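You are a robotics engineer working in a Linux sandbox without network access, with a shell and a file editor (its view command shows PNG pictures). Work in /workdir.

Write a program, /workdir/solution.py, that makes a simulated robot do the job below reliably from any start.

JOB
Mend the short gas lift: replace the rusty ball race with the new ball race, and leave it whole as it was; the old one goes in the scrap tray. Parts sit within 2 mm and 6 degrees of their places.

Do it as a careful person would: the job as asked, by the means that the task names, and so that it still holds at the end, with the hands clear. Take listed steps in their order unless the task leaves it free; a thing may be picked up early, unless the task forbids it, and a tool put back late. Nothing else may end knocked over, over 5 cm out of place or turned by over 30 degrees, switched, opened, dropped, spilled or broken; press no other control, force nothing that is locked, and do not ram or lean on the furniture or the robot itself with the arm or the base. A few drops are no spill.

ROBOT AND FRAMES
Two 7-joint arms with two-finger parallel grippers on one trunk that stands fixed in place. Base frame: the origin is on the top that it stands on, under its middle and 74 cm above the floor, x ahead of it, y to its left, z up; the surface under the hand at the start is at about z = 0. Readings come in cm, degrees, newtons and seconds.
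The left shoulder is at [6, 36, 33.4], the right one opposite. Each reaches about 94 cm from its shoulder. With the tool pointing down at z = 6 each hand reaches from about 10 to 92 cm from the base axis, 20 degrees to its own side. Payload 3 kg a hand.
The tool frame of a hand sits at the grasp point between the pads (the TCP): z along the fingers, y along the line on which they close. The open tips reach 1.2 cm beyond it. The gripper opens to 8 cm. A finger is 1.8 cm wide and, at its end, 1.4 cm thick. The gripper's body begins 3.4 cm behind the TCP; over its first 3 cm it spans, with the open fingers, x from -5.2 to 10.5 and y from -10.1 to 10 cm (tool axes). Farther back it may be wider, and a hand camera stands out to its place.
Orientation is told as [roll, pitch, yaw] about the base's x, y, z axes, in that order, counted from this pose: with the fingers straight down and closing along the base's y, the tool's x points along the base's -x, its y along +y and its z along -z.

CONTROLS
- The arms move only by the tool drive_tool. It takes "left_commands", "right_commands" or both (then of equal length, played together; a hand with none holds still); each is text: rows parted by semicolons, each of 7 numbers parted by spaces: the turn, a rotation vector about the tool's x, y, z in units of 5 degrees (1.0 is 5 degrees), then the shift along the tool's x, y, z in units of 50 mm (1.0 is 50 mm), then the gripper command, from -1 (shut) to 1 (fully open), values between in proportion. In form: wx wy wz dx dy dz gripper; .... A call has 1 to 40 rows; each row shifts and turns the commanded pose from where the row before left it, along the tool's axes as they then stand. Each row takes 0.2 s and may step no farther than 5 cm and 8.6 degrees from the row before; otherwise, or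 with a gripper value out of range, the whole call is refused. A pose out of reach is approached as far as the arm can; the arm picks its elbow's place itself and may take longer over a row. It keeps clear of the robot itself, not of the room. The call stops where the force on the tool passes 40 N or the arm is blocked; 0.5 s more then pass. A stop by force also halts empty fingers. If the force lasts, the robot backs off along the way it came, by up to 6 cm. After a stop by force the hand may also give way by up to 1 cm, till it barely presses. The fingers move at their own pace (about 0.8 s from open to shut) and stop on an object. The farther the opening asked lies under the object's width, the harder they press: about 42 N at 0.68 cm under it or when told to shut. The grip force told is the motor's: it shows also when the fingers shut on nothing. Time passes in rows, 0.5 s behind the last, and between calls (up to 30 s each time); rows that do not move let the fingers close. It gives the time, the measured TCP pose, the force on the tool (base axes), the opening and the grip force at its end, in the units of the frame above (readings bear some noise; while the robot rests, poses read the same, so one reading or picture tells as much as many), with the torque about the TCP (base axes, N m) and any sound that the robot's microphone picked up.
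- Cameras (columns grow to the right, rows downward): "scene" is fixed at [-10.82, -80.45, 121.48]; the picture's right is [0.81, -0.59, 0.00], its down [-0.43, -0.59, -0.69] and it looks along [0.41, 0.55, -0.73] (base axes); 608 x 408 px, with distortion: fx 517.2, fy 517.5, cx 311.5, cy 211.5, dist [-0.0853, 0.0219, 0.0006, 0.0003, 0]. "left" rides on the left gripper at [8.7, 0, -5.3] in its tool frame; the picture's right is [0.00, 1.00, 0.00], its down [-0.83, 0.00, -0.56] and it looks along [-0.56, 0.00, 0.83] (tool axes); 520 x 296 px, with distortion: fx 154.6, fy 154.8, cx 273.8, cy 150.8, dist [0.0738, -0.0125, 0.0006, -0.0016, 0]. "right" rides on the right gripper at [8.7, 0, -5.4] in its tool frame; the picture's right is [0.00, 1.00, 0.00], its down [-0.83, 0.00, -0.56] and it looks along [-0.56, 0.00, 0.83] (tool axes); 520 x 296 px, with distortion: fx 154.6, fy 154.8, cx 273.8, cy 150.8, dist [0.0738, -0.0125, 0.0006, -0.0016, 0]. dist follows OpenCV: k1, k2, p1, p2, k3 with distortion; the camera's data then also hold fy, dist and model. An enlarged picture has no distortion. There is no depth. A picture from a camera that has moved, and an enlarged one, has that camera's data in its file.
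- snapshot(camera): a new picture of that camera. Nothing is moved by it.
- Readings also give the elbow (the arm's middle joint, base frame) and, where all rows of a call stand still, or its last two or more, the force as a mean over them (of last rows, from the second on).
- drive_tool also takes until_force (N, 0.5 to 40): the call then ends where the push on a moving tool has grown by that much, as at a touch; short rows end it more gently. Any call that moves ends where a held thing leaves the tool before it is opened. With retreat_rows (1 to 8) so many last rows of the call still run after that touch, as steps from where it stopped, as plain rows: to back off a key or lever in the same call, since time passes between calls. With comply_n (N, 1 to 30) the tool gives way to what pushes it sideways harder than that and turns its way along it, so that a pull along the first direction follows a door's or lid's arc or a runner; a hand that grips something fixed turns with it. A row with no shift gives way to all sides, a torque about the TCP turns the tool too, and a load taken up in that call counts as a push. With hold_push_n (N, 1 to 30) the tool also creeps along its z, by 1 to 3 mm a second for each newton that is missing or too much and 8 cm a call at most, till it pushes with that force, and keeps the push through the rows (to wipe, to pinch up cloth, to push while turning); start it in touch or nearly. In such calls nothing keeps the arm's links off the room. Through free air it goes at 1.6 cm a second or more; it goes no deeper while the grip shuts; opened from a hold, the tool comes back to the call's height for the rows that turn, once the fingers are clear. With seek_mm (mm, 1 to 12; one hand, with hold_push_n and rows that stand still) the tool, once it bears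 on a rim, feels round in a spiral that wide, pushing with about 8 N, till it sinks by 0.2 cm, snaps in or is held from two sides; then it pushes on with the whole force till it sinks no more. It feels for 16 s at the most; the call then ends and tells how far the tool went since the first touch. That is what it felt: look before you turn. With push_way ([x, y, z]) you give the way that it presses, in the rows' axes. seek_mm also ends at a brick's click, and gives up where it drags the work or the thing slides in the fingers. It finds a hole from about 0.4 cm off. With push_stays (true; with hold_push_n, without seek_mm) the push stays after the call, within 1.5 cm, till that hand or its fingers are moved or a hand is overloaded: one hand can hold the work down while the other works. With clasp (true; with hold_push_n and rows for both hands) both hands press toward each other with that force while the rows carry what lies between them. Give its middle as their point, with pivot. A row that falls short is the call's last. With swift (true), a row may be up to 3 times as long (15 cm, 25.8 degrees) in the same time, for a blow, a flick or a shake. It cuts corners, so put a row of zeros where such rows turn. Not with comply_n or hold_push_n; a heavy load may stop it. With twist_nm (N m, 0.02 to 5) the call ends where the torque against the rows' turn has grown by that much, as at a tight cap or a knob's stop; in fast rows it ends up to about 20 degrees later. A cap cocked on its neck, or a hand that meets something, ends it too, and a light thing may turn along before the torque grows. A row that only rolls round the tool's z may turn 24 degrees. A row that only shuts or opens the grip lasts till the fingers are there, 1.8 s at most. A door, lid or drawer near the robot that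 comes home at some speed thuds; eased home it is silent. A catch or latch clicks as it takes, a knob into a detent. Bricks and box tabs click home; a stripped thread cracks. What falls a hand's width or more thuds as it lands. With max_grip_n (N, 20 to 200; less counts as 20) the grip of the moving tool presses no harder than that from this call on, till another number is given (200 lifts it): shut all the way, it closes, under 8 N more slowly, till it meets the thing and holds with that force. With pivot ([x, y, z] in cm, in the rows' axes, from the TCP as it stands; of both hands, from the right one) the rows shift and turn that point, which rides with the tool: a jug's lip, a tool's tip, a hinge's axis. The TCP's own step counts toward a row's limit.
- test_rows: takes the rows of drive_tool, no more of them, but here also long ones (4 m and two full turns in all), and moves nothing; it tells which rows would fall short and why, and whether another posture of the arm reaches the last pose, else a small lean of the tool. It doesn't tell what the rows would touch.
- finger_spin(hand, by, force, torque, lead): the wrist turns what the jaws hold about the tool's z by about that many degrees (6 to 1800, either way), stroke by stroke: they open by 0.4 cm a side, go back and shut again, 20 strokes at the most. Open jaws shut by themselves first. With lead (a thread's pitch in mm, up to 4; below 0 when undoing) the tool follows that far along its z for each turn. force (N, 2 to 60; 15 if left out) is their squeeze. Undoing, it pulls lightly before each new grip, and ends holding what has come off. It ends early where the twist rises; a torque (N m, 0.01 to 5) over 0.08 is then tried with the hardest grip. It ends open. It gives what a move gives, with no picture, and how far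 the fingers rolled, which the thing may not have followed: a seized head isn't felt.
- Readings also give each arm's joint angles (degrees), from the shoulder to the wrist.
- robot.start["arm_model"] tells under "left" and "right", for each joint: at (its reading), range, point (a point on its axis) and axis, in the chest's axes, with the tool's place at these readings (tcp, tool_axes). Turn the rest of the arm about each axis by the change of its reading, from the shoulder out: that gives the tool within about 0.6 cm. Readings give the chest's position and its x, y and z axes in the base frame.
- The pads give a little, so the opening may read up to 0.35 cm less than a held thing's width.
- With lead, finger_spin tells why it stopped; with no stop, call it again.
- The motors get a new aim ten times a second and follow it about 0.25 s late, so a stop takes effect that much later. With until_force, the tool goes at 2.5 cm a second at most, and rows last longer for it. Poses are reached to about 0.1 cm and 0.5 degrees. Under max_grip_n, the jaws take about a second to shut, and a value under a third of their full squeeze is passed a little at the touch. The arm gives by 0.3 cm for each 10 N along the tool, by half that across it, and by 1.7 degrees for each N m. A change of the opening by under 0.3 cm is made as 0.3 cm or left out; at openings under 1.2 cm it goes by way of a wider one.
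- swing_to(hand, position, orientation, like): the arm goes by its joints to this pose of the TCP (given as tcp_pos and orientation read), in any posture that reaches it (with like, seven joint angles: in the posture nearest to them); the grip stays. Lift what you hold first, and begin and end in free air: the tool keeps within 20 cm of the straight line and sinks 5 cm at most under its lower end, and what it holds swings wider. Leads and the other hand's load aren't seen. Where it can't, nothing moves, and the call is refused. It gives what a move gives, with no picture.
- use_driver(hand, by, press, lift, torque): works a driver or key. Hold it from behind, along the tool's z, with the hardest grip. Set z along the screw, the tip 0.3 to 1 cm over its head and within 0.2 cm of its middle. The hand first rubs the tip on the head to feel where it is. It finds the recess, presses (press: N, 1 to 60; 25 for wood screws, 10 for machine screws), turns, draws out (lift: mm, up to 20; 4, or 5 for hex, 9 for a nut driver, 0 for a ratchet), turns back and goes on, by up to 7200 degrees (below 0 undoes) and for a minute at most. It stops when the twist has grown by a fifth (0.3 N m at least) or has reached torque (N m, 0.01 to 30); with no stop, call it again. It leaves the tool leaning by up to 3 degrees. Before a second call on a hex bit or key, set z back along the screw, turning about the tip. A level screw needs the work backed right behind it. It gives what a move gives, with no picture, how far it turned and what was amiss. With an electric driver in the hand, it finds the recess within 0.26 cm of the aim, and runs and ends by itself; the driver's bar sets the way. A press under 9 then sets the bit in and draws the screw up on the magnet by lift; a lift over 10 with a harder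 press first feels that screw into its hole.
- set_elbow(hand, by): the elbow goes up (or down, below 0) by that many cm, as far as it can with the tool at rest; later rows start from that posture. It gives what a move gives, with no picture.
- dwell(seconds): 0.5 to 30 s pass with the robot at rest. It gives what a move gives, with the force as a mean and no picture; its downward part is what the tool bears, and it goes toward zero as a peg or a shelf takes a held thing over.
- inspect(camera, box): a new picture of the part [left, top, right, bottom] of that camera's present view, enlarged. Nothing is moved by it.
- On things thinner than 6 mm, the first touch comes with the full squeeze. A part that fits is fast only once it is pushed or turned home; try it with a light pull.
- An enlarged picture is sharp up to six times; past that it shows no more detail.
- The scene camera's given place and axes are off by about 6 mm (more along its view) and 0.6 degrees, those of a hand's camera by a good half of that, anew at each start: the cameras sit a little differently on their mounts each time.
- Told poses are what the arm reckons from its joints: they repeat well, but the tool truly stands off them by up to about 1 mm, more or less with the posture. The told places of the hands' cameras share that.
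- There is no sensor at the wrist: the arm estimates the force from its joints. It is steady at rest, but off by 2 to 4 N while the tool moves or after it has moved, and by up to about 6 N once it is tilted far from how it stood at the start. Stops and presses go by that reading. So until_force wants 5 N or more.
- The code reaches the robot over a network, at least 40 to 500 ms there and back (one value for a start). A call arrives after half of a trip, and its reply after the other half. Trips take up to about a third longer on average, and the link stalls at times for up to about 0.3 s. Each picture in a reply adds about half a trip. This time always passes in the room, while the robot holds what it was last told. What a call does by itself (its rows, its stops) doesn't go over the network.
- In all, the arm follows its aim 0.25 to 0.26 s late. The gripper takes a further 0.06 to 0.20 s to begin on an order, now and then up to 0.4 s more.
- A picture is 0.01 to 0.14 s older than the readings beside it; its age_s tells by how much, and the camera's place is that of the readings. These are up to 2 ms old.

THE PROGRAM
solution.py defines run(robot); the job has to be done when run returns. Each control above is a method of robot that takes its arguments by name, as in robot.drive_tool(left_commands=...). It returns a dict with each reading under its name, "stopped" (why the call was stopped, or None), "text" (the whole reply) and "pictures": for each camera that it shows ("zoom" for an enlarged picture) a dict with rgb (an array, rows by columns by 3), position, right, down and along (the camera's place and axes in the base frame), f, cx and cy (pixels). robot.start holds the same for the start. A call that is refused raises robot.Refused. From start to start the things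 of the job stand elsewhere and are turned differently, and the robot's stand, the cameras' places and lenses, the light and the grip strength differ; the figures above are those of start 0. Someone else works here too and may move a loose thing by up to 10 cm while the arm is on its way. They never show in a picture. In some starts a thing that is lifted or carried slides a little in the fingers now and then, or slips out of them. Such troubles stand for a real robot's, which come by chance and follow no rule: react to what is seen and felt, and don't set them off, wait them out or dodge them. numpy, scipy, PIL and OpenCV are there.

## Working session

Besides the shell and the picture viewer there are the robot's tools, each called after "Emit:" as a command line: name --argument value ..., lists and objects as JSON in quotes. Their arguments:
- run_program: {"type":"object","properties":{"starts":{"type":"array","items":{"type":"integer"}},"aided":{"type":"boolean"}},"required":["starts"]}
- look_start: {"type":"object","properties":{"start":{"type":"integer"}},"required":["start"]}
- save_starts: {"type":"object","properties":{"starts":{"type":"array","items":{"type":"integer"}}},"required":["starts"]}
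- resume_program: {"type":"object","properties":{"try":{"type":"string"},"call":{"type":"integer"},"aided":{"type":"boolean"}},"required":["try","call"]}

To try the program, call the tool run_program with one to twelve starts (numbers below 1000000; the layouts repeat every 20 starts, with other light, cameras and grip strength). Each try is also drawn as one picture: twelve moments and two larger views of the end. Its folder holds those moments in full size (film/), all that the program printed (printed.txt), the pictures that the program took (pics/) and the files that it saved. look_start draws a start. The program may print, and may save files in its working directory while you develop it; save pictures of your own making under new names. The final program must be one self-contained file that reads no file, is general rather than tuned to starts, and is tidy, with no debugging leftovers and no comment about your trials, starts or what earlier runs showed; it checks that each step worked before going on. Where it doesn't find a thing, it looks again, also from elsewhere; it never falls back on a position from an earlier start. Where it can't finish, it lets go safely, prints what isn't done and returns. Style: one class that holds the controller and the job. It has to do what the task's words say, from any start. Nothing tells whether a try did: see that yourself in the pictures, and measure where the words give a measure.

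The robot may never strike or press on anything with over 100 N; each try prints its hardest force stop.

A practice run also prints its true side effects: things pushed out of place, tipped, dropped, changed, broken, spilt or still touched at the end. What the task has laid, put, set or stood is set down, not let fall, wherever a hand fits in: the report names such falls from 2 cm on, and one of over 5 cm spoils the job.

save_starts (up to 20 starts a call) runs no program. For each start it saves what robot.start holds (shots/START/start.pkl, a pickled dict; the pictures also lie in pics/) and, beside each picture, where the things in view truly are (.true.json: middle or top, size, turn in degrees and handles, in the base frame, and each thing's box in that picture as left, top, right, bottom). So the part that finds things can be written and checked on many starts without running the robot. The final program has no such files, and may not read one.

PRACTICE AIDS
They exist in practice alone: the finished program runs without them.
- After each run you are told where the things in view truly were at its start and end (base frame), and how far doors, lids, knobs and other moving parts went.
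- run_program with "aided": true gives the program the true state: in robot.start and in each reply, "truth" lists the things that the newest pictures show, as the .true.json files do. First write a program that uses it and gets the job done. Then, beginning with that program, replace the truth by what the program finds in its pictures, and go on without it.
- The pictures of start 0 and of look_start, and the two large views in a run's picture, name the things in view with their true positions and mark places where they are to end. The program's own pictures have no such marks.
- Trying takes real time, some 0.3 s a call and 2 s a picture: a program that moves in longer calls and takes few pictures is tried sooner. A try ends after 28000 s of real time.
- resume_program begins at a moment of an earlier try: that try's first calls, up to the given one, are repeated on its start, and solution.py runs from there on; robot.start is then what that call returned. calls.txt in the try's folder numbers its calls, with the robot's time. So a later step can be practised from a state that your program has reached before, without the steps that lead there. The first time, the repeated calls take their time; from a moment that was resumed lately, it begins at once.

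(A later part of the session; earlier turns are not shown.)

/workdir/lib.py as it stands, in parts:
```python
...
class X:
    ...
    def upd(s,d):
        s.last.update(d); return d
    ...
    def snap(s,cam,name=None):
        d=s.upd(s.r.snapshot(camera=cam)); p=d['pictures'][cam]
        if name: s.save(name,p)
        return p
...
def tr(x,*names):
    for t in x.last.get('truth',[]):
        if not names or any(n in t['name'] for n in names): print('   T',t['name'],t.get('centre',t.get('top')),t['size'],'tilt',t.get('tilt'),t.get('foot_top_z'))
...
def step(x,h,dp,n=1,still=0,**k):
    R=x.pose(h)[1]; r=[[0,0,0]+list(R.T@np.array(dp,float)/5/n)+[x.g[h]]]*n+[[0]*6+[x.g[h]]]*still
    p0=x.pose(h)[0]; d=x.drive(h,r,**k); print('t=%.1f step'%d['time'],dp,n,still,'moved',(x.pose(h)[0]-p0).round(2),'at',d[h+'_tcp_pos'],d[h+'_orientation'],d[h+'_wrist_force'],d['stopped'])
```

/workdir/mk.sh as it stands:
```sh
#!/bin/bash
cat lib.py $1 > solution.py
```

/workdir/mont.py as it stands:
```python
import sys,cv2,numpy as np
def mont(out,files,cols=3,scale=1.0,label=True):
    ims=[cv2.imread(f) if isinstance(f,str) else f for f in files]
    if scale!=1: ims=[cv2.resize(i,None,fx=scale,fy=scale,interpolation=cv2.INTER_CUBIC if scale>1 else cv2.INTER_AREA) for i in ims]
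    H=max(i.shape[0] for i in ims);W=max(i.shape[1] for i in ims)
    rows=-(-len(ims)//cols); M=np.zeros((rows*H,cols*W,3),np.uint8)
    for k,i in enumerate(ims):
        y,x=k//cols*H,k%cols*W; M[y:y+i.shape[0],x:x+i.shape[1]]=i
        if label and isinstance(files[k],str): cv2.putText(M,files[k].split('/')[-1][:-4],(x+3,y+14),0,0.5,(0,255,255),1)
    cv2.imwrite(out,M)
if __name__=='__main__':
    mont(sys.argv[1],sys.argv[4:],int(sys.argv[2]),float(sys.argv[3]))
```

```bash
cd /workdir; for s in 012_start6 012_start8 012_start13 012_start12 010_start1 012_start11; do echo == $s; grep -v '^$' runs/$s/printed.txt | grep -B3 -A12 -m1 'gripped outer' | cut -c1-200; done; echo; grep -v '^$' runs/012_start6/printed.txt | tail -32 | cut -c1-220
```

```text
== 012_start6
t=95.4 move [ 32.  -22.   20.2] [32.01, -22.0, 20.14] [0.0, 0.0, -0.1] F [-1.6, 1.3, 0.9] w 6.15 0.1 
t=97.1 move [ 32.  -22.   19.6] [31.99, -21.99, 19.6] [0.0, -0.1, -0.1] F [-1.4, 1.2, -0.9] w 6.15 0.1 
t=99.5 move [ 32.  -22.   19.6] [32.0, -21.99, 19.61] [0.0, -0.1, -0.1] F [-1.6, 1.3, -0.8] w 4.78 33.4 
   HELD gripped outer tube [ 0.   -0.01 -4.11] 0 w 4.78 thr []
t=103.1 move [ 32.  -22.   32.7] [32.02, -21.98, 32.79] [0.0, -0.1, 0.0] F [-1.6, 2.0, -2.4] w 4.78 33.6 
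   HELD lifted outer tube [-0.02 -0.02 -4.19] 0 w 4.78 thr []
t=105.4 move [ 32.  -22.   36.1] [32.0, -21.98, 36.19] [0.0, -0.1, 0.0] F [0.0, -0.6, -1.4] w 4.78 34.5 
   HELD up outer tube [ 0.   -0.02 -4.19] 0 w 4.78 thr [19.3]
t=108.3 swing [50.  31.  36.1] [49.97, 31.0, 36.13] [0.1, 0.0, 0.0] F [-1.2, 1.1, 0.0] w 4.8 33.5  heard: thud
   HELD swung outer tube [-0.07  0.   -4.13] 0 w 4.8 thr [19.3]
t=110.7 move [50.  31.  10.6] [49.99, 31.0, 10.61] [0.0, -0.1, -0.1] F [-2.4, 1.8, -1.2] w 4.8 34.2 
   HELD down outer tube [ 0.01  0.   -4.11] 0 w 4.8 thr [19.3]
t=112.8 move [50.  31.   8.5] [50.02, 30.99, 9.39] [-0.1, 0.0, -0.1] F [-2.5, 1.5, 1.0] w 4.8 33.7 stopped in row 6 (left hand): TOUCH
t=114.1 move [50.   31.    9.39] [50.02, 31.0, 9.39] [-0.1, -0.1, -0.1] F [-2.2, 2.0, 1.7] w 6.2 0.1 
t=115.4 move [50.   31.   13.39] [49.96, 31.01, 13.42] [-0.1, -0.1, -0.1] F [-1.5, 0.4, 0.7] w 6.2 0.1 
   PARKED {'name': 'outer tube', 'centre': [49.9, 31.5, 5.2], 'size': [5.0, 5.0, 10.0], 'yaw': -90.0, 'tilt': 4, 'foot_top_z': [0.0, 10.4]}
== 012_start8
t=72.1 move [ 32.  -22.   20.2] [31.97, -22.04, 20.21] [0.2, 0.0, 0.1] F [1.4, -0.7, 0.2] w 6.16 0.1 
t=73.5 move [ 32.  -22.   19.6] [31.96, -22.02, 19.55] [0.2, 0.1, 0.1] F [1.8, -0.2, 0.1] w 6.16 0.0 
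t=75.1 move [ 32.  -22.   19.6] [31.96, -22.02, 19.55] [0.1, 0.1, 0.1] F [1.7, -0.4, 0.2] w 4.79 34.9 
   HELD gripped outer tube [ 0.04  0.02 -4.05] 0 w 4.79 thr []
t=78.5 move [ 32.  -22.   32.7] [32.01, -21.98, 32.78] [0.2, 0.1, 0.1] F [1.2, 1.0, -2.9] w 4.79 34.7 
   HELD lifted outer tube [ 0.09 -0.02 -4.08] 0 w 4.79 thr []
t=79.7 move [ 32.  -22.   36.1] [32.0, -21.94, 36.15] [0.2, 0.1, 0.1] F [1.9, -0.2, -2.0] w 4.79 35.5 
   HELD up outer tube [ 0.    0.04 -4.15] 0 w 4.79 thr [19.3]
t=82.3 swing [50.  31.  36.1] [50.0, 31.05, 36.11] [0.2, 0.1, 0.1] F [1.8, 0.6, -2.3] w 4.79 34.5  heard: thud
   HELD swung outer tube [ 0.1   0.05 -4.11] 0 w 4.79 thr [19.3]
t=84.2 move [50.  31.  10.6] [50.02, 30.99, 10.65] [0.1, 0.0, 0.1] F [0.1, 0.2, -2.5] w 4.79 35.0 
   HELD down outer tube [ 0.08  0.01 -4.05] 0 w 4.79 thr [19.3]
t=86.2 move [50.  31.   8.5] [49.98, 30.99, 9.11] [0.1, 0.1, 0.1] F [1.5, 0.7, -1.6] w 4.79 35.0 stopped in row 7 (left hand): TOUCH
t=87.2 move [50.   31.    9.11] [49.99, 30.98, 9.1] [0.1, 0.1, 0.1] F [1.3, 0.6, 0.1] w 6.19 0.1 
t=88.2 move [50.   31.   13.11] [49.97, 31.0, 13.16] [0.1, 0.0, 0.1] F [0.8, 0.6, -0.1] w 6.19 0.0 
   PARKED {'name': 'outer tube', 'centre': [50.0, 31.0, 5.0], 'size': [5.0, 5.0, 10.0], 'yaw': -90.0, 'tilt': 0, 'foot_top_z': [0.0, 10.0]}
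== 012_start13
t=76.0 move [ 32.  -22.   20.2] [32.02, -21.96, 20.19] [0.0, -0.1, 0.0] F [-1.1, 0.2, 1.8] w 6.21 0.1 
t=77.3 move [ 32.  -22.   19.6] [32.0, -21.99, 19.6] [0.0, -0.1, 0.0] F [-0.1, 0.0, 0.8] w 6.21 0.1 
t=78.9 move [ 32.  -22.   19.6] [32.0, -22.0, 19.6] [0.0, -0.1, 0.0] F [-0.4, -0.1, 0.7] w 4.77 34.8 
   HELD gripped outer tube [ 0.   0.  -4.1] 0 w 4.77 thr []
t=82.2 move [ 32.  -22.   32.7] [32.0, -22.0, 32.72] [0.0, -0.1, 0.1] F [-0.6, 0.4, -2.3] w 4.77 35.1 
   HELD lifted outer tube [ 0.    0.   -4.12] 0 w 4.77 thr []
t=83.4 move [ 32.  -22.   36.1] [32.02, -22.0, 36.17] [0.0, -0.1, 0.1] F [-1.1, 0.6, -1.4] w 4.77 35.3 
   HELD up outer tube [-0.02  0.   -4.17] 0 w 4.77 thr [19.3]
t=86.0 swing [50.  31.  36.1] [49.98, 31.06, 36.15] [0.0, 0.0, 0.1] F [-0.4, -0.2, -2.0] w 4.77 35.3 
   HELD swung outer tube [-0.08  0.04 -4.15] 0 w 4.77 thr [19.3]
t=87.9 move [50.  31.  10.6] [50.02, 31.0, 10.6] [0.0, 0.0, 0.0] F [-0.7, 0.0, -1.9] w 4.8 35.1  heard: thud
   HELD down outer tube [-0.02  0.   -4.1 ] 0 w 4.8 thr [19.3]
t=89.8 move [50.  31.   8.5] [50.01, 30.98, 9.16] [0.0, 0.0, 0.0] F [-1.5, 0.1, 0.4] w 4.8 35.1 stopped in row 7 (left hand): TOUCH
t=90.8 move [50.   31.    9.16] [50.02, 30.97, 9.15] [0.0, 0.0, 0.0] F [-1.4, -0.4, 2.0] w 6.21 0.1 
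t=91.8 move [50.   31.   13.16] [49.94, 31.01, 13.17] [0.0, 0.0, 0.0] F [0.0, 0.6, -0.6] w 6.21 0.1 
   PARKED {'name': 'outer tube', 'centre': [50.0, 31.0, 5.0], 'size': [5.0, 5.0, 10.0], 'yaw': -90.0, 'tilt': 0, 'foot_top_z': [0.0, 10.0]}
== 012_start12
t=75.6 move [ 32.  -22.   20.2] [32.0, -22.04, 20.21] [0.2, -0.1, -0.1] F [-1.5, -0.3, 0.4] w 6.23 0.1 
t=77.0 move [ 32.  -22.   19.6] [31.98, -22.03, 19.59] [0.2, -0.1, -0.1] F [0.6, -0.6, -0.3] w 6.23 0.1 
t=78.6 move [ 32.  -22.   19.6] [31.98, -22.04, 19.58] [0.1, -0.1, -0.1] F [0.6, -0.7, -0.4] w 4.78 41.0 
   HELD gripped outer tube [ 0.02 -0.06 -4.08] 0 w 4.78 thr []
t=82.0 move [ 32.  -22.   32.7] [32.03, -21.99, 32.71] [0.2, -0.1, -0.2] F [-0.4, 0.0, -3.3] w 4.81 41.5 
   HELD lifted outer tube [ 0.07 -0.01 -4.11] 0 w 4.81 thr []
t=83.2 move [ 32.  -22.   36.1] [32.02, -22.0, 36.16] [0.2, -0.1, -0.2] F [-1.6, 0.7, -2.7] w 4.81 41.2 
   HELD up outer tube [-0.02  0.   -4.06] 0 w 4.81 thr [19.2, 20.0]
t=86.0 swing [50.  31.  36.1] [49.97, 31.11, 36.16] [-0.1, -0.2, -0.1] F [-1.0, -0.1, 1.6] w 0.0 31.7 stopped (left hand): the held thing left the tool; the commanded pose is now the measured one hear
   HELD swung outer tube [-11.67  20.09 -32.66] 81 w 0.0 thr [19.2, 20.0]
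   T rubber bumper [32.0, -22.0, 18.5] [2.2, 2.2, 1.2] tilt 0 [17.9, 19.1]
   T thrust washer [32.0, -22.0, 19.2] [2.5, 2.5, 0.3] tilt 0 [19.1, 19.4]
   T new ball race [24.0, -9.0, 2.0] [2.5, 2.5, 0.5] tilt 0 [1.7, 2.2]
   T thrust washer [32.0, -22.0, 20.0] [2.5, 2.5, 0.3] tilt 0 [19.9, 20.2]
   T outer tube [34.6, 51.2, 2.5] [5.0, 5.0, 10.0] tilt 90 [-0.2, 5.3]
   T nylon washer [56.0, 15.9, 0.2] [3.4, 3.4, 0.3] tilt 0 [0.0, 0.3]
== 010_start1
t=91.2 move [ 32.  -22.   20.2] [31.95, -22.01, 20.17] [0.0, 0.2, 0.1] F [0.0, -1.8, 2.3] w 6.15 0.1 
t=92.7 move [ 32.  -22.   19.6] [31.95, -22.0, 19.54] [0.0, 0.2, 0.1] F [-0.2, -1.4, 0.2] w 6.15 0.1 
t=94.9 move [ 32.  -22.   19.6] [31.96, -22.0, 19.54] [0.0, 0.2, 0.1] F [0.0, -1.3, 0.4] w 4.79 38.8 
   HELD gripped outer tube [ 0.04  0.   -4.04] 0 w 4.79 thr []
t=98.5 move [ 32.  -22.   32.7] [32.0, -21.98, 32.77] [0.0, 0.2, 0.1] F [0.5, -2.0, -2.5] w 4.79 39.6 
   HELD lifted outer tube [ 0.   -0.02 -4.07] 0 w 4.79 thr []
t=100.4 move [ 32.  -22.   36.1] [31.98, -21.95, 36.2] [0.0, 0.2, 0.1] F [0.7, -1.7, -3.1] w 4.79 38.9 
   HELD up outer tube [ 0.02 -0.05 -4.1 ] 0 w 4.79 thr [19.2, 20.0]
t=103.0 swing [50.  31.  36.1] [49.98, 31.04, 36.08] [0.0, 0.1, 0.0] F [-0.8, -2.3, -1.7] w 4.79 39.1 
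   HELD swung outer tube [ 0.02  0.06 -4.08] 0 w 4.79 thr [19.2, 20.0]
t=105.2 move [50.  31.  10.6] [49.98, 31.02, 10.66] [0.0, 0.0, 0.0] F [0.2, -1.8, -1.1] w 4.79 39.0 
   HELD down outer tube [ 0.02 -0.02 -4.06] 0 w 4.79 thr [19.2, 20.0]
t=107.3 move [50.  31.   8.5] [50.02, 31.0, 9.08] [0.0, 0.1, 0.0] F [-1.2, -2.3, -0.8] w 4.79 38.6 stopped in row 7 (left hand): TOUCH
t=108.7 move [50.   31.    9.08] [50.02, 31.0, 9.08] [0.0, 0.0, 0.0] F [-1.4, -2.4, 0.8] w 6.19 0.0 
t=109.8 move [50.   31.   13.08] [49.96, 30.99, 13.11] [0.0, 0.0, 0.0] F [-0.3, -0.7, -0.4] w 6.19 0.0 
   PARKED {'name': 'outer tube', 'centre': [50.1, 31.0, 5.0], 'size': [5.0, 5.0, 10.0], 'yaw': -90.0, 'tilt': 0, 'foot_top_z': [0.0, 10.0]}
== 012_start11
t=85.0 move [ 32.  -22.   20.2] [32.02, -22.03, 20.17] [0.0, 0.0, 0.1] F [0.1, -0.5, 0.0] w 6.16 0.1 
t=86.4 move [ 32.  -22.   19.6] [32.01, -22.01, 19.6] [0.0, 0.0, 0.1] F [-1.9, -0.6, -0.3] w 6.16 0.1 
t=88.2 move [ 32.  -22.   19.6] [32.01, -22.02, 19.61] [-0.1, 0.0, 0.1] F [-1.9, -0.7, -0.3] w 4.78 39.1 
   HELD gripped outer tube [-0.01  0.02 -4.11] 0 w 4.78 thr []
t=91.7 move [ 32.  -22.   32.7] [32.0, -21.97, 32.74] [0.0, 0.0, 0.1] F [0.2, 0.7, -3.6] w 4.78 39.1 
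   HELD lifted outer tube [ 0.    0.07 -4.14] 0 w 4.78 thr []
t=93.2 move [ 32.  -22.   36.1] [32.04, -22.03, 36.09] [0.0, 0.0, 0.1] F [0.2, 0.1, -3.6] w 4.78 39.1 
   HELD up outer tube [-0.04  0.03 -4.19] 0 w 4.78 thr [19.3]
t=96.5 swing [50.  31.  36.1] [50.04, 30.93, 36.04] [0.0, 0.0, 0.0] F [1.5, -0.5, -1.1] w 4.78 38.5 
   HELD swung outer tube [-0.04 -0.03 -4.14] 0 w 4.78 thr [19.3]
t=99.3 move [50.  31.  10.6] [50.02, 30.93, 10.66] [0.0, 0.0, 0.1] F [1.3, 0.7, -1.3] w 4.78 39.1 
   HELD down outer tube [-0.02 -0.03 -4.16] 0 w 4.78 thr [19.3]
t=101.4 move [50.  31.   8.5] [50.03, 30.98, 9.18] [0.0, 0.0, 0.0] F [-0.1, 1.1, -1.2] w 4.78 38.8 stopped in row 7 (left hand): TOUCH
t=102.4 move [50.   31.    9.18] [50.04, 30.98, 9.18] [-0.1, 0.0, 0.1] F [0.1, 1.1, 0.2] w 6.19 0.1 
t=104.2 move [50.   31.   13.18] [50.0, 30.99, 13.13] [-0.1, 0.0, 0.1] F [0.7, 0.1, -2.1] w 6.19 0.0 
   PARKED {'name': 'outer tube', 'centre': [50.0, 31.0, 5.0], 'size': [5.0, 5.0, 10.0], 'yaw': -90.0, 'tilt': 0, 'foot_top_z': [0.0, 10.0]}

   MOVED
t=181.4 move [49.9 31.5 13.2] [49.87, 31.46, 13.2] [-0.1, -0.1, -0.1] F [-2.1, 1.0, 1.4] w 6.22 0.1 
t=182.8 move [49.9 31.5  9.7] [49.88, 31.45, 9.71] [-0.1, -0.1, -0.1] F [-1.3, 2.5, 1.5] w 6.22 0.1 
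t=184.3 move [49.9 31.5  9.1] [49.91, 31.47, 9.09] [-0.1, -0.1, -0.1] F [-2.7, -0.1, 1.2] w 6.22 0.0 
t=186.5 move [49.9 31.5  9.1] [49.92, 31.42, 9.14] [-0.4, 0.0, -0.1] F [-3.4, -0.3, 1.3] w 4.83 33.7 
   HELD gripped outer tube [-0.02 -0.12 -3.94] 2 w 4.83 thr [19.3]
t=187.9 move [49.9 31.5 11.1] [49.88, 31.51, 11.1] [-0.2, 0.0, -0.1] F [-0.8, 1.3, -1.8] w 4.8 32.9 
   HELD lifted outer tube [ 0.02 -0.01 -4.  ] 1 w 4.8 thr [19.3]
t=190.0 move [59.  31.  11.1] [59.01, 30.98, 11.06] [0.1, 0.0, -0.2] F [-2.2, 2.1, -0.9] w 0.85 0.1 stopped in row 4 (left hand): the held thing left the tool; the commanded pose is now the measured one
t=191.1 move [59.01 30.98  9.9 ] [59.02, 30.98, 9.92] [0.1, -0.2, -0.1] F [-0.4, 0.9, 0.4] w 0.0 24.4 
t=192.9 move [59.01 30.98  8.5 ] [58.98, 30.98, 8.49] [0.1, -0.2, -0.1] F [-1.7, 1.0, -0.2] w 0.0 24.3 
t=194.5 move [59.01 30.98  8.5 ] [58.96, 30.98, 8.49] [0.1, -0.2, -0.2] F [-1.5, 1.1, -0.2] w 6.47 0.2 
t=196.8 move [59.01 30.98 28.2 ] [58.99, 30.98, 28.18] [0.1, -0.2, -0.1] F [-0.2, 0.1, 1.3] w 6.47 0.0 
t=198.2 swing [50.  31.  28.2] [50.01, 30.96, 28.23] [0.1, -0.3, -0.1] F [-2.2, 1.3, 1.4] w 6.47 0.0 
   THRUST [([50.1, 29.9, 0.2], 180)]
t=201.5 move [50.1 29.9  3.5] [50.29, 30.01, 6.16] [0.1, -0.3, -0.2] F [-0.2, 1.8, -2.2] w 3.67 0.1 stopped in row 10 (left hand): the force on the tool passed its limit at 91 N (the readings are from after the stop); th
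   SEEN ([50.2, 29.9, 0.2], 180)
t=203.2 move [50.29 30.01  1.84] [50.39, 29.99, 6.11] [0.1, -0.8, -0.1] F [-1.4, 1.7, -1.1] w 3.67 0.1 stopped in row 2 (left hand): the force on the tool passed its limit at 45 N (the readings are from after the stop); 
t=205.9 move [50.39 29.99  1.24] [50.74, 29.94, 5.32] [0.3, -4.6, 0.1] F [-0.2, 1.8, 1.0] w 3.67 0.0 stopped in row 10 (left hand): the force on the tool passed its limit at 46 N (the readings are from after the stop); t
t=207.9 move [50.74 29.94  5.32] [50.76, 29.94, 5.32] [0.0, -4.1, 0.2] F [-3.5, 0.2, 4.4] w 0.0 25.9 
   HELD gripped thrust washer [-0.56 -0.04 -5.12] 180 w 0.0 thr [0.2]
   T new ball race [32.0, -22.0, 19.7] [2.5, 2.5, 0.5] tilt 0 [19.4, 19.9]
   T thrust washer [50.2, 29.9, 0.2] [2.5, 2.5, 0.3] tilt 180 [0.0, 0.3]
   T outer tube [54.6, 31.4, 5.0] [5.0, 5.0, 10.0] tilt 0 [0.0, 10.0]
   T nylon washer [55.9, 16.1, 0.2] [3.4, 3.4, 0.3] tilt 0 [0.0, 0.3]
   T end washer [51.0, 15.9, 0.2] [2.8, 2.8, 0.4] tilt 0 [0.0, 0.4]
   T retaining cap [46.0, 16.1, 0.8] [2.4, 2.4, 1.5] tilt 0 [0.0, 1.5]
   T lift scrap [35.0, 0.0, 1.3] [11.4, 8.4] tilt None None
   T scrap tray [35.0, 0.0, 2.2] [12.0, 9.0, 2.5] tilt 0 [0.9, 3.4]
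LOST thrust washer
t=212.5 move [50.74 29.94 10.32] [50.36, 30.0, 10.21] [0.0, -3.8, 0.1] F [-2.6, 2.3, 1.1] w 0.0 26.1 
t=216.1 swing [38. -7. 42.] [38.02, -6.98, 41.99] [0.1, 0.1, 0.0] F [-0.4, 0.8, -0.7] w 0.0 26.7 
```

```bash
cd /workdir; ls runs/012_start13 | tr '\n' ' '; ls runs/005_start0 | tr '\n' ' '; ls v | tr '\n' ' '; cut -c1-200 runs/005_start0/printed.txt | head -80
```

```text
01_over.json 01_over.png 02_fo1.json 02_fo1.png 03_fo2.json 03_fo2.png 04_fs.json 04_fs.png 05_over2.json 05_over2.png 06_cap_pre.json 06_cap_pre.png 07_cap_low.json 07_cap_low.png 08_cap_held.json 08_cap_held.png 09_cap_parked.json 09_cap_parked.png 10_end_pre.json 10_end_pre.png 11_end_low.json 11_end_low.png 12_end_held.json 12_end_held.png 13_end_parked.json 13_end_parked.png 14_nyl_pre.json 14_nyl_pre.png 15_nyl_low.json 15_nyl_low.png 16_nyl_held.json 16_nyl_held.png 17_nyl_parked.json 17_nyl_parked.png 18_tube_pre.json 18_tube_pre.png 19_tube_low.json 19_tube_low.png 20_tube_held.json 20_tube_held.png 21_stack_under.json 21_stack_under.png 22_tube_parked.json 22_tube_parked.png 23_stack.json 23_stack.png 24_old_pre.json 24_old_pre.png 25_old_low.json 25_old_low.png 26_old_held.json 26_old_held.png 27_seek.json 27_seek.png 28_tray.json 28_tray.png 29_old_parked.json 29_old_parked.png 30_new_far.json 30_new_far.png 31_new_pre.json 31_new_pre.png 32_new_low.json 32_new_low.png 33_new_held.json 33_new_held.png 34_new_hover.json 34_new_hover.png 35_new_fitted.json 35_new_fitted.png 36_tubeb_pre.json 36_tubeb_pre.png 37_tubeb_low.json 37_tubeb_low.png 38_tubeb_held.json 38_tubeb_held.png 39_thr_far.json 39_thr_far.png 40_thrb_pre.json 40_thrb_pre.png 41_thrb_low.json 41_thrb_low.png 42_thrb_held.json 42_thrb_held.png 43_thr_hover.json 43_thr_hover.png 44_thr_fitted.json 44_thr_fitted.png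 45_tubec_pre.json 45_tubec_pre.png 46_tubec_low.json 46_tubec_low.png 47_tubec_held.json 47_tubec_held.png 48_tube_hover.json 48_tube_hover.png 49_tube_fitted.json 49_tube_fitted.png 50_nylb_pre.json 50_nylb_pre.png 51_nylb_low.json 51_nylb_low.png 52_nylb_held.json 52_nylb_held.png 53_nyl_hover.json 53_nyl_hover.png 54_nyl_fitted.json 54_nyl_fitted.png 55_endb_pre.json 55_endb_pre.png 56_endb_low.json 56_endb_low.png 57_endb_held.json 57_endb_held.png 58_end_hover.json 58_end_hover.png 59_end_fitted.json 59_end_fitted.png 60_capb_pre.json 60_capb_pre.png 61_capb_low.json 61_capb_low.png 62_capb_held.json 62_capb_held.png 63_cap_hover.json 63_cap_hover.png 64_cap_fitted.json 64_cap_fitted.png 65_end.json 65_end.png calls.txt film film.png pics printed.txt solution.py a_top.json a_top.png b_touch.json b_touch.png c_end.json c_end.png calls.txt d_end.json d_end.png e_end.json e_end.png f_end.json f_end.png film film.png fs.json fs.png fs1.json fs1.png fs2.json fs2.png fs3.json fs3.png g_nyl.json g_nyl.png h_nyl.json h_nyl.png i_nyl.json i_nyl.png j_tube.json j_tube.png k_tube.json k_tube.png l_tube.json l_tube.png m_tube.json m_tube.png n_stack.json n_stack.png o_stack.json o_stack.png p_stack.json p_stack.png pics printed.txt solution.py a.png b.png c.png m_r.png m_s0.png m_s1.png t=3.2 right go [ 45 -38  40] -> [45.0, -38.02, 39.98] [-0.3, -56.0, 90.5] F [0.1, -1.0, 4.5] M [-0.38, -0.02, 0.26] w 7.99 0.0 stop None []
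t=5.0 left go [ 45 -12  40] -> [44.98, -12.01, 39.95] [0.2, 0.0, 0.2] F [2.2, 1.5, 0.8] M [-0.03, 0.23, 0.07] w 7.99 0.1 stop None []
t=6.5 right go [ 45 -26  37] -> [44.97, -25.99, 36.97] [0.0, -56.0, 90.1] F [1.0, -1.5, 4.0] M [-0.23, 0.07, 0.3] w 7.99 0.1 stop None []
t=11.3 left go [ 45 -12  40] -> [44.96, -12.04, 39.97] [-0.1, 0.0, -90.0] F [0.5, 0.4, -0.2] M [0.04, 0.09, -0.09] w 1.96 0.0 stop None []
t=13.6 right go [ 45 -45  40] -> [44.99, -45.0, 40.06] [-0.2, -56.0, 90.1] F [0.5, 2.3, 3.2] M [-0.5, 0.18, 0.24] w 7.99 0.1 stop None []
t=16.9 right go [ 35 -65  42] -> [35.03, -64.97, 42.01] [0.1, 0.0, 0.0] F [0.2, 2.0, 2.1] M [-0.23, 0.07, -0.14] w 7.99 0.1 stop None []
t=20.1 left go [ 32. -22.  30.] -> [31.99, -21.97, 29.98] [-0.2, -0.1, 0.2] F [0.5, 1.1, 1.1] M [0.0, 0.07, 0.12] w 4.37 0.0 stop None []
t=21.3 left go [ 32.  -22.   22.7] -> [32.01, -21.99, 22.7] [0.0, 0.1, -0.3] F [1.6, 0.9, 0.0] M [-0.06, 0.18, 0.06] w 4.37 0.0 stop None []
t=22.9 left grip 0.00 -> [32.01, -21.92, 22.7] [0.0, 0.1, -0.3] F [1.2, 3.6, -0.1] M [-0.07, 0.15, 0.06] w 2.29 42.1 stop None []
t=25.2 left go [ 32.  -22.   23.7] -> [32.04, -22.08, 23.62] [0.0, 0.1, -0.3] F [0.8, 0.6, -0.1] M [0.01, 0.16, 0.22] w 2.29 41.9 stop None []
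], [0.0, 0.0, 1.0]]
heard: pop
t=27.1 left go [ 32. -22.  27.] -> [32.02, -21.97, 27.14] [0.0, 0.1, -0.3] F [0.9, 0.6, 1.1] M [-0.14, 0.07, 0.12] w 2.29 41.6 stop None []
t=31.1 left go [22 15 27] -> [22.74, 12.06, 26.57] [-0.1, 0.2, -0.3] F [0.7, -0.2, 0.3] M [0.03, 0.04, 0.01] w 2.29 42.2 stop stopped in row 10 (left hand): the arm was blocked (forearm on something o
t=33.9 left go [22 15  4] -> [22.05, 15.03, 3.98] [-0.1, 0.1, -0.3] F [1.0, 0.1, 1.4] M [0.08, 0.04, 0.16] w 2.29 42.5 stop None []
t=36.0 left go [22 15  1] -> [21.95, 15.01, 1.47] [-0.1, 0.1, -0.3] F [0.6, 0.2, 0.8] M [0.02, 0.02, 0.19] w 2.29 42.0 stop stopped in row 6 (left hand): the force on the tool changed by as much as wa
   T retaining cap [22.0, 15.0, 0.8] [2.4, 2.4, 1.5] tilt 0 [0.0, 1.5]
t=37.2 left grip 4.00 -> [21.95, 15.01, 1.46] [-0.1, 0.1, -0.3] F [0.6, 0.2, 0.9] M [0.03, 0.03, 0.19] w 4.0 0.0 stop None []
t=39.8 left go [22 15 27] -> [22.0, 15.01, 27.11] [-0.3, 0.0, -0.2] F [1.7, 1.0, 1.5] M [-0.04, 0.11, 0.02] w 4.0 0.1 stop None []
t=42.6 left go [ 32. -22.  27.] -> [31.88, -22.03, 26.75] [0.4, 0.0, -0.2] F [0.6, 1.4, 1.0] M [-0.17, 0.18, 0.07] w 4.0 0.2 stop None []
t=44.0 left grip 3.70 -> [31.96, -22.03, 26.69] [0.2, 0.0, -0.1] F [0.0, 1.0, 0.6] M [-0.15, 0.08, 0.06] w 3.7 0.0 stop None []
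t=45.1 left go [ 32.  -22.   22.5] -> [32.03, -22.01, 22.54] [0.3, 0.0, -0.1] F [0.0, 0.3, 1.5] M [-0.11, -0.02, 0.01] w 3.7 0.0 stop None []
t=46.3 left go [ 32.  -22.   22.5] -> [32.0, -22.01, 22.57] [-0.2, 0.3, -0.1] F [0.0, -0.2, 0.8] M [-0.04, -0.05, 0.01] w 3.7 0.2 stop None []
t=49.3 left go [ 32. -22.  21.] -> [31.96, -22.0, 21.69] [-0.1, 0.3, -0.1] F [0.3, -0.5, 1.5] M [-0.01, 0.06, 0.13] w 3.7 0.0 stop stopped in row 12 (left hand): the force on the tool changed by as mu
t=50.6 left go [ 32.  -22.   22.6] -> [32.0, -22.0, 22.56] [-0.2, 0.3, -0.1] F [1.6, -0.3, 0.7] M [-0.06, 0.12, -0.08] w 3.7 0.0 stop None []
t=51.5 left go [ 32.   -22.    22.05] -> [32.01, -21.96, 22.07] [-0.1, -0.2, 0.3] F [0.7, -0.1, -0.7] M [-0.07, 0.02, 0.0] w 3.7 0.0 stop None []
t=52.6 left go [ 32.   -22.    22.05] -> [31.98, -21.97, 22.08] [-0.1, -0.1, -0.2] F [1.1, -0.1, 0.4] M [0.01, 0.1, -0.04] w 3.7 0.0 stop None []
t=53.8 left grip 0.00 -> [31.94, -21.98, 22.05] [0.0, -0.1, -0.2] F [0.3, 1.6, 0.0] M [0.1, 0.15, -0.04] w 2.66 41.5 stop None []
   T nylon washer [32.0, -22.1, 20.6] [3.4, 3.4, 0.3] tilt 0 [20.4, 20.8]
   T end washer [32.0, -22.0, 21.0] [2.8, 2.8, 0.4] tilt 0 [20.7, 21.2]
t=55.7 left go [ 32. -22.  24.] -> [32.07, -22.09, 24.07] [-0.1, -0.1, -0.2] F [0.8, 0.1, 0.7] M [0.02, 0.16, -0.1] w 2.66 42.0 stop None []
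   T nylon washer [32.0, -22.0, 20.6] [3.4, 3.4, 0.3] tilt 0 [20.5, 20.8]
   T end washer [32.2, -22.1, 23.0] [2.8, 2.8, 0.4] tilt 0 [22.8, 23.2]
t=57.2 left go [ 32. -22.  27.] -> [32.02, -21.99, 26.95] [-0.1, -0.1, -0.3] F [1.6, 0.8, -0.3] M [-0.09, 0.15, -0.07] w 2.66 41.8 stop None []
t=59.5 left go [22  8 27] -> [21.94, 7.97, 27.06] [-0.1, -0.1, -0.2] F [0.7, 0.2, 0.3] M [0.01, -0.07, -0.05] w 2.66 42.0 stop None []
t=61.4 left go [22  8  4] -> [21.81, 8.07, 4.01] [-0.1, -0.1, -0.3] F [0.3, 0.6, 0.4] M [0.1, -0.05, 0.18] w 2.66 42.0 stop None []
   T nylon washer [32.0, -22.0, 20.6] [3.4, 3.4, 0.3] tilt 0 [20.5, 20.8]
   T end washer [21.9, 8.0, 2.9] [2.8, 2.8, 0.4] tilt 0 [2.7, 3.1]
t=64.1 left go [22  8  1] -> [21.99, 7.98, 2.15] [0.0, -0.1, -0.2] F [0.7, 0.3, 1.1] M [0.01, 0.08, 0.12] w 2.66 42.4 stop stopped in row 6 (left hand): the force on the tool changed by as much as was
   T nylon washer [32.0, -22.0, 20.6] [3.4, 3.4, 0.3] tilt 0 [20.5, 20.8]
   T end washer [22.1, 8.0, 1.1] [2.8, 2.8, 0.4] tilt 0 [0.9, 1.3]
t=65.6 left grip 4.00 -> [21.99, 7.97, 2.15] [-0.1, -0.1, -0.2] F [0.8, 0.4, 1.3] M [0.01, 0.08, 0.13] w 3.96 0.1 stop None []
t=67.7 left go [22  8 27] -> [22.05, 8.03, 26.99] [-0.2, -0.1, -0.2] F [0.2, 0.5, -0.5] M [-0.01, 0.0, -0.02] w 3.96 0.1 stop None []
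t=70.0 left go [ 32. -22.  27.] -> [32.11, -21.97, 26.88] [0.5, 0.4, 0.3] F [1.6, 0.5, 0.4] M [0.02, 0.21, 0.03] w 3.96 0.0 stop None []
t=71.5 left grip 4.20 -> [32.21, -21.98, 26.86] [0.2, 0.4, 0.3] F [0.9, 0.3, 1.0] M [-0.04, 0.13, 0.03] w 4.25 0.0 stop None []
t=72.6 left go [ 32.  -22.   22.6] -> [31.91, -21.97, 22.61] [0.3, 0.4, 0.3] F [0.5, -0.8, 0.5] M [0.16, 0.04, 0.22] w 4.25 0.0 stop None []
t=73.5 left go [ 32.   -22.    21.72] -> [32.07, -22.05, 21.73] [-0.1, 0.0, -0.2] F [0.5, -0.4, 0.5] M [0.0, 0.05, 0.02] w 4.25 0.0 stop None []
t=74.7 left go [ 32.   -22.    21.72] -> [31.99, -21.99, 21.73] [-0.1, 0.0, -0.2] F [0.7, 0.1, 0.5] M [0.01, 0.07, 0.03] w 4.25 0.0 stop None []
t=76.3 left grip 0.00 -> [31.99, -21.98, 21.74] [0.0, -0.1, 0.2] F [1.9, 0.2, 1.9] M [0.01, 0.19, 0.07] w 3.26 41.8 stop None []
   T nylon washer [32.0, -22.0, 20.6] [3.4, 3.4, 0.3] tilt 0 [20.5, 20.8]
   T end washer [22.1, 7.9, 1.1] [2.8, 2.8, 0.4] tilt 0 [0.9, 1.3]
t=78.4 left go [ 32. -22.  24.] -> [31.96, -22.02, 23.92] [0.0, -0.1, 0.2] F [1.6, 0.2, 0.4] M [0.03, 0.17, -0.16] w 3.26 41.7 stop None []
   T nylon washer [32.0, -22.1, 22.8] [3.4, 3.4, 0.3] tilt 0 [22.7, 23.0]
   T end washer [22.1, 7.9, 1.1] [2.8, 2.8, 0.4] tilt 0 [0.9, 1.3]
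t=79.9 left go [ 32. -22.  27.] -> [32.0, -21.99, 27.05] [0.0, -0.1, 0.2] F [0.2, 0.1, 0.9] M [-0.05, 0.05, -0.06] w 3.26 42.3 stop None []
t=82.0 left go [22  1 27] -> [22.0, 1.02, 26.97] [0.0, 0.0, 0.2] F [0.6, 0.4, 0.4] M [0.02, -0.01, 0.12] w 3.26 42.0 stop None []
t=83.9 left go [22  1  4] -> [22.17, 1.08, 4.01] [0.0, -0.1, 0.2] F [0.2, 0.7, 2.0] M [-0.05, -0.02, 0.03] w 3.26 41.5 stop None []
t=85.9 left go [22  1  1] -> [22.06, 1.01, 2.14] [0.0, -0.1, 0.3] F [0.3, 0.5, 0.8] M [-0.12, 0.04, 0.09] w 3.26 41.9 stop stopped in row 6 (left hand): the force on the tool changed by as much as was
   T thrust washer [32.0, -22.0, 20.0] [2.5, 2.5, 0.3] tilt 0 [19.9, 20.2]
   T nylon washer [22.1, 1.0, 1.1] [3.4, 3.4, 0.3] tilt 0 [0.9, 1.2]
   T end washer [22.1, 7.9, 1.1] [2.8, 2.8, 0.4] tilt 0 [0.9, 1.3]
t=87.6 left grip 4.50 -> [22.04, 1.01, 2.14] [0.0, -0.1, 0.2] F [-0.1, 0.6, 0.7] M [-0.14, 0.03, 0.09] w 4.48 0.0 stop None []
t=89.7 left go [22  1 27] -> [21.88, 0.98, 27.01] [0.0, -0.1, 0.2] F [3.0, 0.4, 0.3] M [0.0, 0.34, -0.04] w 4.48 0.1 stop None []
t=91.9 left go [ 32. -22.  27.] -> [31.9, -22.03, 26.96] [0.4, -0.3, -0.2] F [1.1, 0.8, 0.8] M [-0.06, 0.25, -0.04] w 6.77 0.0 stop None []
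t=93.8 left go [ 32.  -22.   19.5] -> [32.09, -22.03, 19.49] [-0.3, -0.1, -0.2] F [0.3, 0.9, 1.1] M [-0.21, 0.14, 0.14] w 6.77 0.0 stop None []
t=94.9 left go [ 32.  -22.   19.5] -> [31.93, -22.07, 19.5] [0.0, 0.3, 0.3] F [0.9, 0.8, 1.5] M [-0.11, 0.2, 0.09] w 6.77 0.0 stop None []
t=96.7 left grip 0.00 -> [31.93, -22.03, 19.52] [0.1, 0.4, 0.3] F [0.8, 0.5, 1.6] M [-0.07, 0.18, 0.1] w 4.77 41.6 stop None []
t=98.8 left go [ 32. -22.  24.] -> [32.04, -21.94, 24.06] [0.1, 0.3, 0.4] F [0.6, -0.1, -0.8] M [-0.03, -0.01, 0.0] w 4.77 41.6 stop None []
t=100.5 left go [ 32. -22.  33.] -> [32.02, -22.02, 32.97] [0.1, 0.4, 0.3] F [0.0, 0.0, -2.1] M [0.05, 0.15, -0.05] w 4.77 41.8 stop None []
   T new ball race [24.0, -9.0, 2.0] [2.5, 2.5, 0.5] tilt 0 [1.7, 2.2]
   T thrust washer [32.1, -22.0, 33.5] [2.5, 2.5, 0.3] tilt 0 [33.4, 33.7]
   T outer tube [32.1, -22.1, 29.0] [5.0, 5.0, 10.0] tilt 0 [24.0, 34.0]
   T nylon washer [22.1, 0.9, 1.1] [3.4, 3.4, 0.3] tilt 0 [0.9, 1.2]
   T end washer [22.1, 7.9, 1.1] [2.8, 2.8, 0.4] tilt 0 [0.9, 1.3]
   T retaining cap [22.0, 15.0, 0.8] [2.4, 2.4, 1.5] tilt 0 [0.0, 1.5]
   T lift scrap [35.0, 0.0, 1.3] [11.4, 8.4] tilt None None
   T clamped gas spring [32.0, -22.0, 11.6] [12.0, 12.0, 21.4] tilt 0 [0.9, 22.3]
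   T gas lift kit board [32.0, -22.0, 1.3] [62.0, 28.0, 2.5] tilt 0 [0.0, 2.5]
   T gas lift leaflet [60.6, -16.2, 13.3] [42.0, 19.3, 26.5] tilt 0 [0.0, 26.5]
   T scrap tray [35.0, 0.0, 2.2] [12.0, 9.0, 2.5] tilt 0 [0.9, 3.4]
```

```bash
cd /workdir; cat > findcall.py <<'EOF'
import sys,re
d,pat=sys.argv[1],sys.argv[2]; n=int(sys.argv[3]) if len(sys.argv)>3 else 1
t=None
for l in open('runs/'+d+'/printed.txt'):
    m=re.match(r't=([\d.]+)',l)
    if m: t=float(m.group(1))
    if re.search(pat,l):
        n-=1
        if n==0: break
for l in open('runs/'+d+'/calls.txt'):
    w=l.split()
    if len(w)>2 and w[0].isdigit() and abs(float(w[1])-t)<0.06: print(d,l.strip())
EOF
for s in 6 8 10 11 13 12 2; do python3 findcall.py 012_start$s 'gripped outer'; done; python3 findcall.py 010_start1 'gripped outer' 2
cat > e9.py <<'EOF'
H='left'
def run(robot):
    x=X(robot); x.g[H]=-1
    t0=x.last['time']
    step(x,H,[0,0,13.1],14)
    x.snap(H); tr(x,'thrust')
    for i in range(40):
        d=x.upd(robot.dwell(seconds=2))
        if 'heard' in d['text']: print('%.1f'%(d['time']-t0),[l for l in d['text'].split('\n') if l.startswith('heard')],d[H+'_grip_width']); break
    step(x,H,[-4,0,2],2)
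    x.snap(H,'after'); tr(x,'thrust','tube')
EOF
./mk.sh e9.py
```

```text
012_start6 69 99.5 s drive_tool
012_start8 69 75.1 s drive_tool
012_start10 69 79.2 s drive_tool
012_start11 69 88.2 s drive_tool
012_start13 69 78.9 s drive_tool
012_start12 69 78.6 s drive_tool
012_start2 69 78.0 s drive_tool
010_start1 162 228.8 s drive_tool
```

Emit:
resume_program --try "012_start6" --call 69 --aided true

```text
start 6: the program ran to its end; ended at 148 s after 19 calls; force stops 0; side effects: lift tube is still touched; picture: runs/013_start6/film.png
truly, at the start (base frame, cm): new ball race middle [24.0, -9.0, 2.0], turned -90.0 degrees; outer tube middle [32.0, -22.0, 15.5], turned -90.0 degrees; nylon washer middle [32.0, -22.0, 20.6], turned -90.0 degrees; end washer middle [32.0, -22.0, 21.0], turned -90.0 degrees; retaining cap middle [32.0, -22.0, 22.0], turned -90.0 degrees; lift scrap top [35.0, 0.0, 1.3], turned -90.0 degrees; gas lift leaflet middle [59.5, -24.6, 13.3], turned -95.0 degrees
truly, at the end (base frame, cm): rubber bumper middle [32.0, -22.0, 18.5], turned -90.0 degrees; thrust washer middle [32.0, -22.0, 19.3], turned -90.0 degrees; new ball race middle [24.0, -9.0, 2.0], turned -90.0 degrees; thrust washer middle [35.3, -8.2, 1.1], turned -109.0 degrees; outer tube middle [28.0, -22.0, 30.6], turned -90.0 degrees; nylon washer middle [55.9, 16.1, 0.2], turned -92.0 degrees; end washer middle [51.0, 15.9, 0.2], turned -90.0 degrees; retaining cap middle [46.0, 16.1, 0.8], turned -103.0 degrees; rusty ball race middle [32.0, -22.0, 19.7], turned -90.0 degrees; lift scrap top [35.0, 0.0, 1.3], turned -90.0 degrees; clamped gas spring middle [32.0, -22.0, 11.6], turned -90.0 degrees; gas lift kit board middle [32.0, -22.0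, 1.3], turned -90.0 degrees; scrap tray middle [35.0, 0.0, 2.2], turned -90.0 degrees; gas lift leaflet middle [59.5, -24.6, 13.3], turned -95.0 degrees
t=103.1 step [0, 0, 13.1] 14 0 moved [ 2.000e-02 -1.000e-02  1.313e+01] at [32.01, -22.0, 32.74] [0.0, -0.1, 0.0] [-2.9, 1.4, -3.4] None
   T thrust washer [32.0, -22.0, 33.2] [2.5, 2.5, 0.3] tilt 0 [33.0, 33.3]
46.8 ['heard: thud'] 4.8
t=147.6 step [-4, 0, 2] 2 0 moved [-4.01 -0.03  1.99] at [28.0, -22.03, 34.77] [0.0, -0.1, -0.1] [-1.7, 1.0, -0.8] None
   T thrust washer [35.3, -8.2, 1.1] [2.5, 2.5, 0.3] tilt 180 [0.9, 1.2]
   T outer tube [28.0, -22.0, 30.6] [5.0, 5.0, 10.0] tilt 0 [25.6, 35.6]
```

Emit:
resume_program --try "012_start13" --call 69 --aided true

```text
start 13: the program ran to its end; ended at 99 s after 10 calls; force stops 0; side effects: lift tube is still touched; picture: runs/014_start13/film.png
truly, at the start (base frame, cm): new ball race middle [24.0, -9.0, 2.0], turned -90.0 degrees; outer tube middle [32.0, -22.0, 15.5], turned -90.0 degrees; nylon washer middle [32.0, -22.0, 20.6], turned -90.0 degrees; end washer middle [32.0, -22.0, 21.0], turned -90.0 degrees; retaining cap middle [32.0, -22.0, 22.0], turned -90.0 degrees; lift scrap top [35.0, 0.0, 1.3], turned -90.0 degrees; gas lift leaflet middle [59.3, -23.4, 13.3], turned -94.0 degrees; scrap tray middle [35.0, 0.0, 2.2], turned -90.0 degrees
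truly, at the end (base frame, cm): rubber bumper middle [32.0, -22.0, 18.5], turned -90.0 degrees; thrust washer middle [32.0, -22.0, 19.3], turned -90.0 degrees; new ball race middle [24.0, -9.0, 2.0], turned -90.0 degrees; thrust washer middle [29.7, -29.8, 1.1], turned -4.0 degrees; outer tube middle [28.0, -22.0, 30.7], turned -90.0 degrees; nylon washer middle [55.1, 16.1, 0.2], turned -122.0 degrees; end washer middle [51.0, 16.0, 0.2], turned -90.0 degrees; retaining cap middle [46.0, 16.1, 0.8], turned -103.0 degrees; rusty ball race middle [32.0, -22.0, 19.7], turned -90.0 degrees; lift scrap top [35.0, 0.0, 1.3], turned -90.0 degrees; clamped gas spring middle [32.0, -22.0, 11.6], turned -90.0 degrees; gas lift kit board middle [32.0, -22.0, 1.3], turned -90.0 degrees; gas lift leaflet middle [59.3, -23.4, 13.3], turned -94.0 degrees; scrap tray middle [35.0, 0.0, 2.2], turned -90.0 degrees
t=82.2 step [0, 0, 13.1] 14 0 moved [ 0.000e+00 -1.000e-02  1.312e+01] at [32.01, -22.0, 32.71] [0.0, -0.1, 0.1] [-0.6, 0.4, -2.3] None
   T thrust washer [32.0, -22.0, 19.3] [2.5, 2.5, 0.3] tilt 0 [19.1, 19.4]
   T thrust washer [32.0, -22.0, 33.1] [2.5, 2.5, 0.3] tilt 0 [33.0, 33.3]
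18.7 ['heard: thud'] 4.8
t=98.7 step [-4, 0, 2] 2 0 moved [-4.02 -0.03  2.06] at [27.99, -22.03, 34.81] [0.0, -0.1, 0.1] [-0.8, 0.0, -1.2] None
   T thrust washer [29.7, -29.8, 1.1] [2.5, 2.5, 0.3] tilt 0 [0.9, 1.2]
   T outer tube [28.0, -22.0, 30.7] [5.0, 5.0, 10.0] tilt 0 [25.7, 35.7]
```

Emit:
resume_program --try "012_start12" --call 69 --aided true

```text
start 12: the program ran to its end; ended at 186 s after 44 calls; force stops 0; side effects: lift tube is still touched; picture: runs/015_start12/film.png
truly, at the start (base frame, cm): new ball race middle [24.0, -9.0, 2.0], turned -90.0 degrees; outer tube middle [32.0, -22.0, 15.5], turned -90.0 degrees; nylon washer middle [32.0, -22.0, 20.6], turned -90.0 degrees; end washer middle [32.0, -22.0, 21.0], turned -90.0 degrees; retaining cap middle [32.0, -22.0, 22.0], turned -90.0 degrees; lift scrap top [35.0, 0.0, 1.3], turned -90.0 degrees; gas lift leaflet middle [60.1, -28.5, 13.3], turned -94.0 degrees
truly, at the end (base frame, cm): rubber bumper middle [32.0, -22.0, 18.5], turned -90.0 degrees; thrust washer middle [32.0, -22.0, 19.2], turned -90.0 degrees; new ball race middle [24.0, -9.0, 2.0], turned -90.0 degrees; thrust washer middle [32.0, -22.0, 20.0], turned -87.0 degrees; outer tube middle [28.0, -22.0, 30.6], turned -90.0 degrees; nylon washer middle [56.0, 15.9, 0.2], turned -67.0 degrees; end washer middle [51.1, 15.9, 0.2], turned -90.0 degrees; retaining cap middle [46.1, 15.8, 0.8], turned -90.0 degrees; rusty ball race middle [32.0, -22.0, 19.6], turned -90.0 degrees; lift scrap top [35.0, 0.0, 1.3], turned -90.0 degrees; clamped gas spring middle [32.0, -22.0, 11.6], turned -90.0 degrees; gas lift kit board middle [32.0, -22.0, 1.3], turned -90.0 degrees; scrap tray middle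 [35.0, 0.0, 2.2], turned -90.0 degrees; gas lift leaflet middle [60.1, -28.5, 13.3], turned -94.0 degrees
t=82.0 step [0, 0, 13.1] 14 0 moved [3.00e-02 1.00e-02 1.32e+01] at [32.03, -22.01, 32.77] [0.2, -0.1, -0.2] [-0.6, -0.2, -3.0] None
   T thrust washer [32.0, -22.0, 19.2] [2.5, 2.5, 0.3] tilt 0 [19.1, 19.4]
   T thrust washer [32.0, -22.0, 20.0] [2.5, 2.5, 0.3] tilt 0 [19.9, 20.2]
t=185.8 step [-4, 0, 2] 2 0 moved [-4.02  0.04  1.95] at [28.01, -21.97, 34.7] [0.2, -0.1, -0.2] [0.5, -0.7, -1.2] None
   T outer tube [28.0, -22.0, 30.6] [5.0, 5.0, 10.0] tilt 0 [25.6, 35.6]
```

```bash
cd /workdir; ls runs/002_start7 runs/003_start7 runs/004_start0 runs/006_start0 runs/007_start0 runs/008_start0 | tr '\n' ' '; python3 mont.py v/a.png 2 1.5 runs/012_start2/01_over.png runs/012_start2/05_over2.png runs/012_start8/01_over.png runs/012_start8/05_over2.png
```

```text
runs/002_start7: calls.txt film film.png leaf_0.json leaf_0.png leaf_1.json leaf_1.png leaf_2.json leaf_2.png leaf_3.json leaf_3.png leaf_4.json leaf_4.png leaf_all.json leaf_all.png pics printed.txt r1.json r1.png rl_0.json rl_0.png rl_1.json rl_1.png rl_2.json rl_2.png rl_3.json rl_3.png rl_4.json rl_4.png rl_5.json rl_5.png solution.py z_lift.json z_lift.png z_pegs.json z_pegs.png z_race.json z_race.png z_top.json z_top.png z_tray.json z_tray.png  runs/003_start7: a.json a.png a_z.json a_z.png b_s.json b_s.png b_z.json b_z.png c_s.json c_s.png c_z.json c_z.png calls.txt d_held.json d_held.png d_s.json d_s.png d_z.json d_z.png f_0.json f_0.png f_34.json f_34.png f_open1.json f_open1.png f_open2.json f_open2.png f_scene.json f_scene.png f_scene0.json f_scene0.png f_scene34.json f_scene34.png film film.png pegs.json pegs.png pegs2.json pegs2.png pics printed.txt solution.py  runs/004_start0: calls.txt film film.png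 pics printed.txt solution.py  runs/006_start0: calls.txt film film.png pics printed.txt solution.py top.json top.png  runs/007_start0: a_race.json a_race.png b_race.json b_race.png c_race.json c_race.png calls.txt d_tray.json d_tray.png e_tray.json e_tray.png f_new.json f_new.png film film.png g_new.json g_new.png h_new.json h_new.png i_new.json i_new.png j_new.json j_new.png k_tube.json k_tube.png l_w.json l_w.png m_w.json m_w.png pics printed.txt solution.py  runs/008_start0: calls.txt film film.png pics printed.txt solution.py 
```

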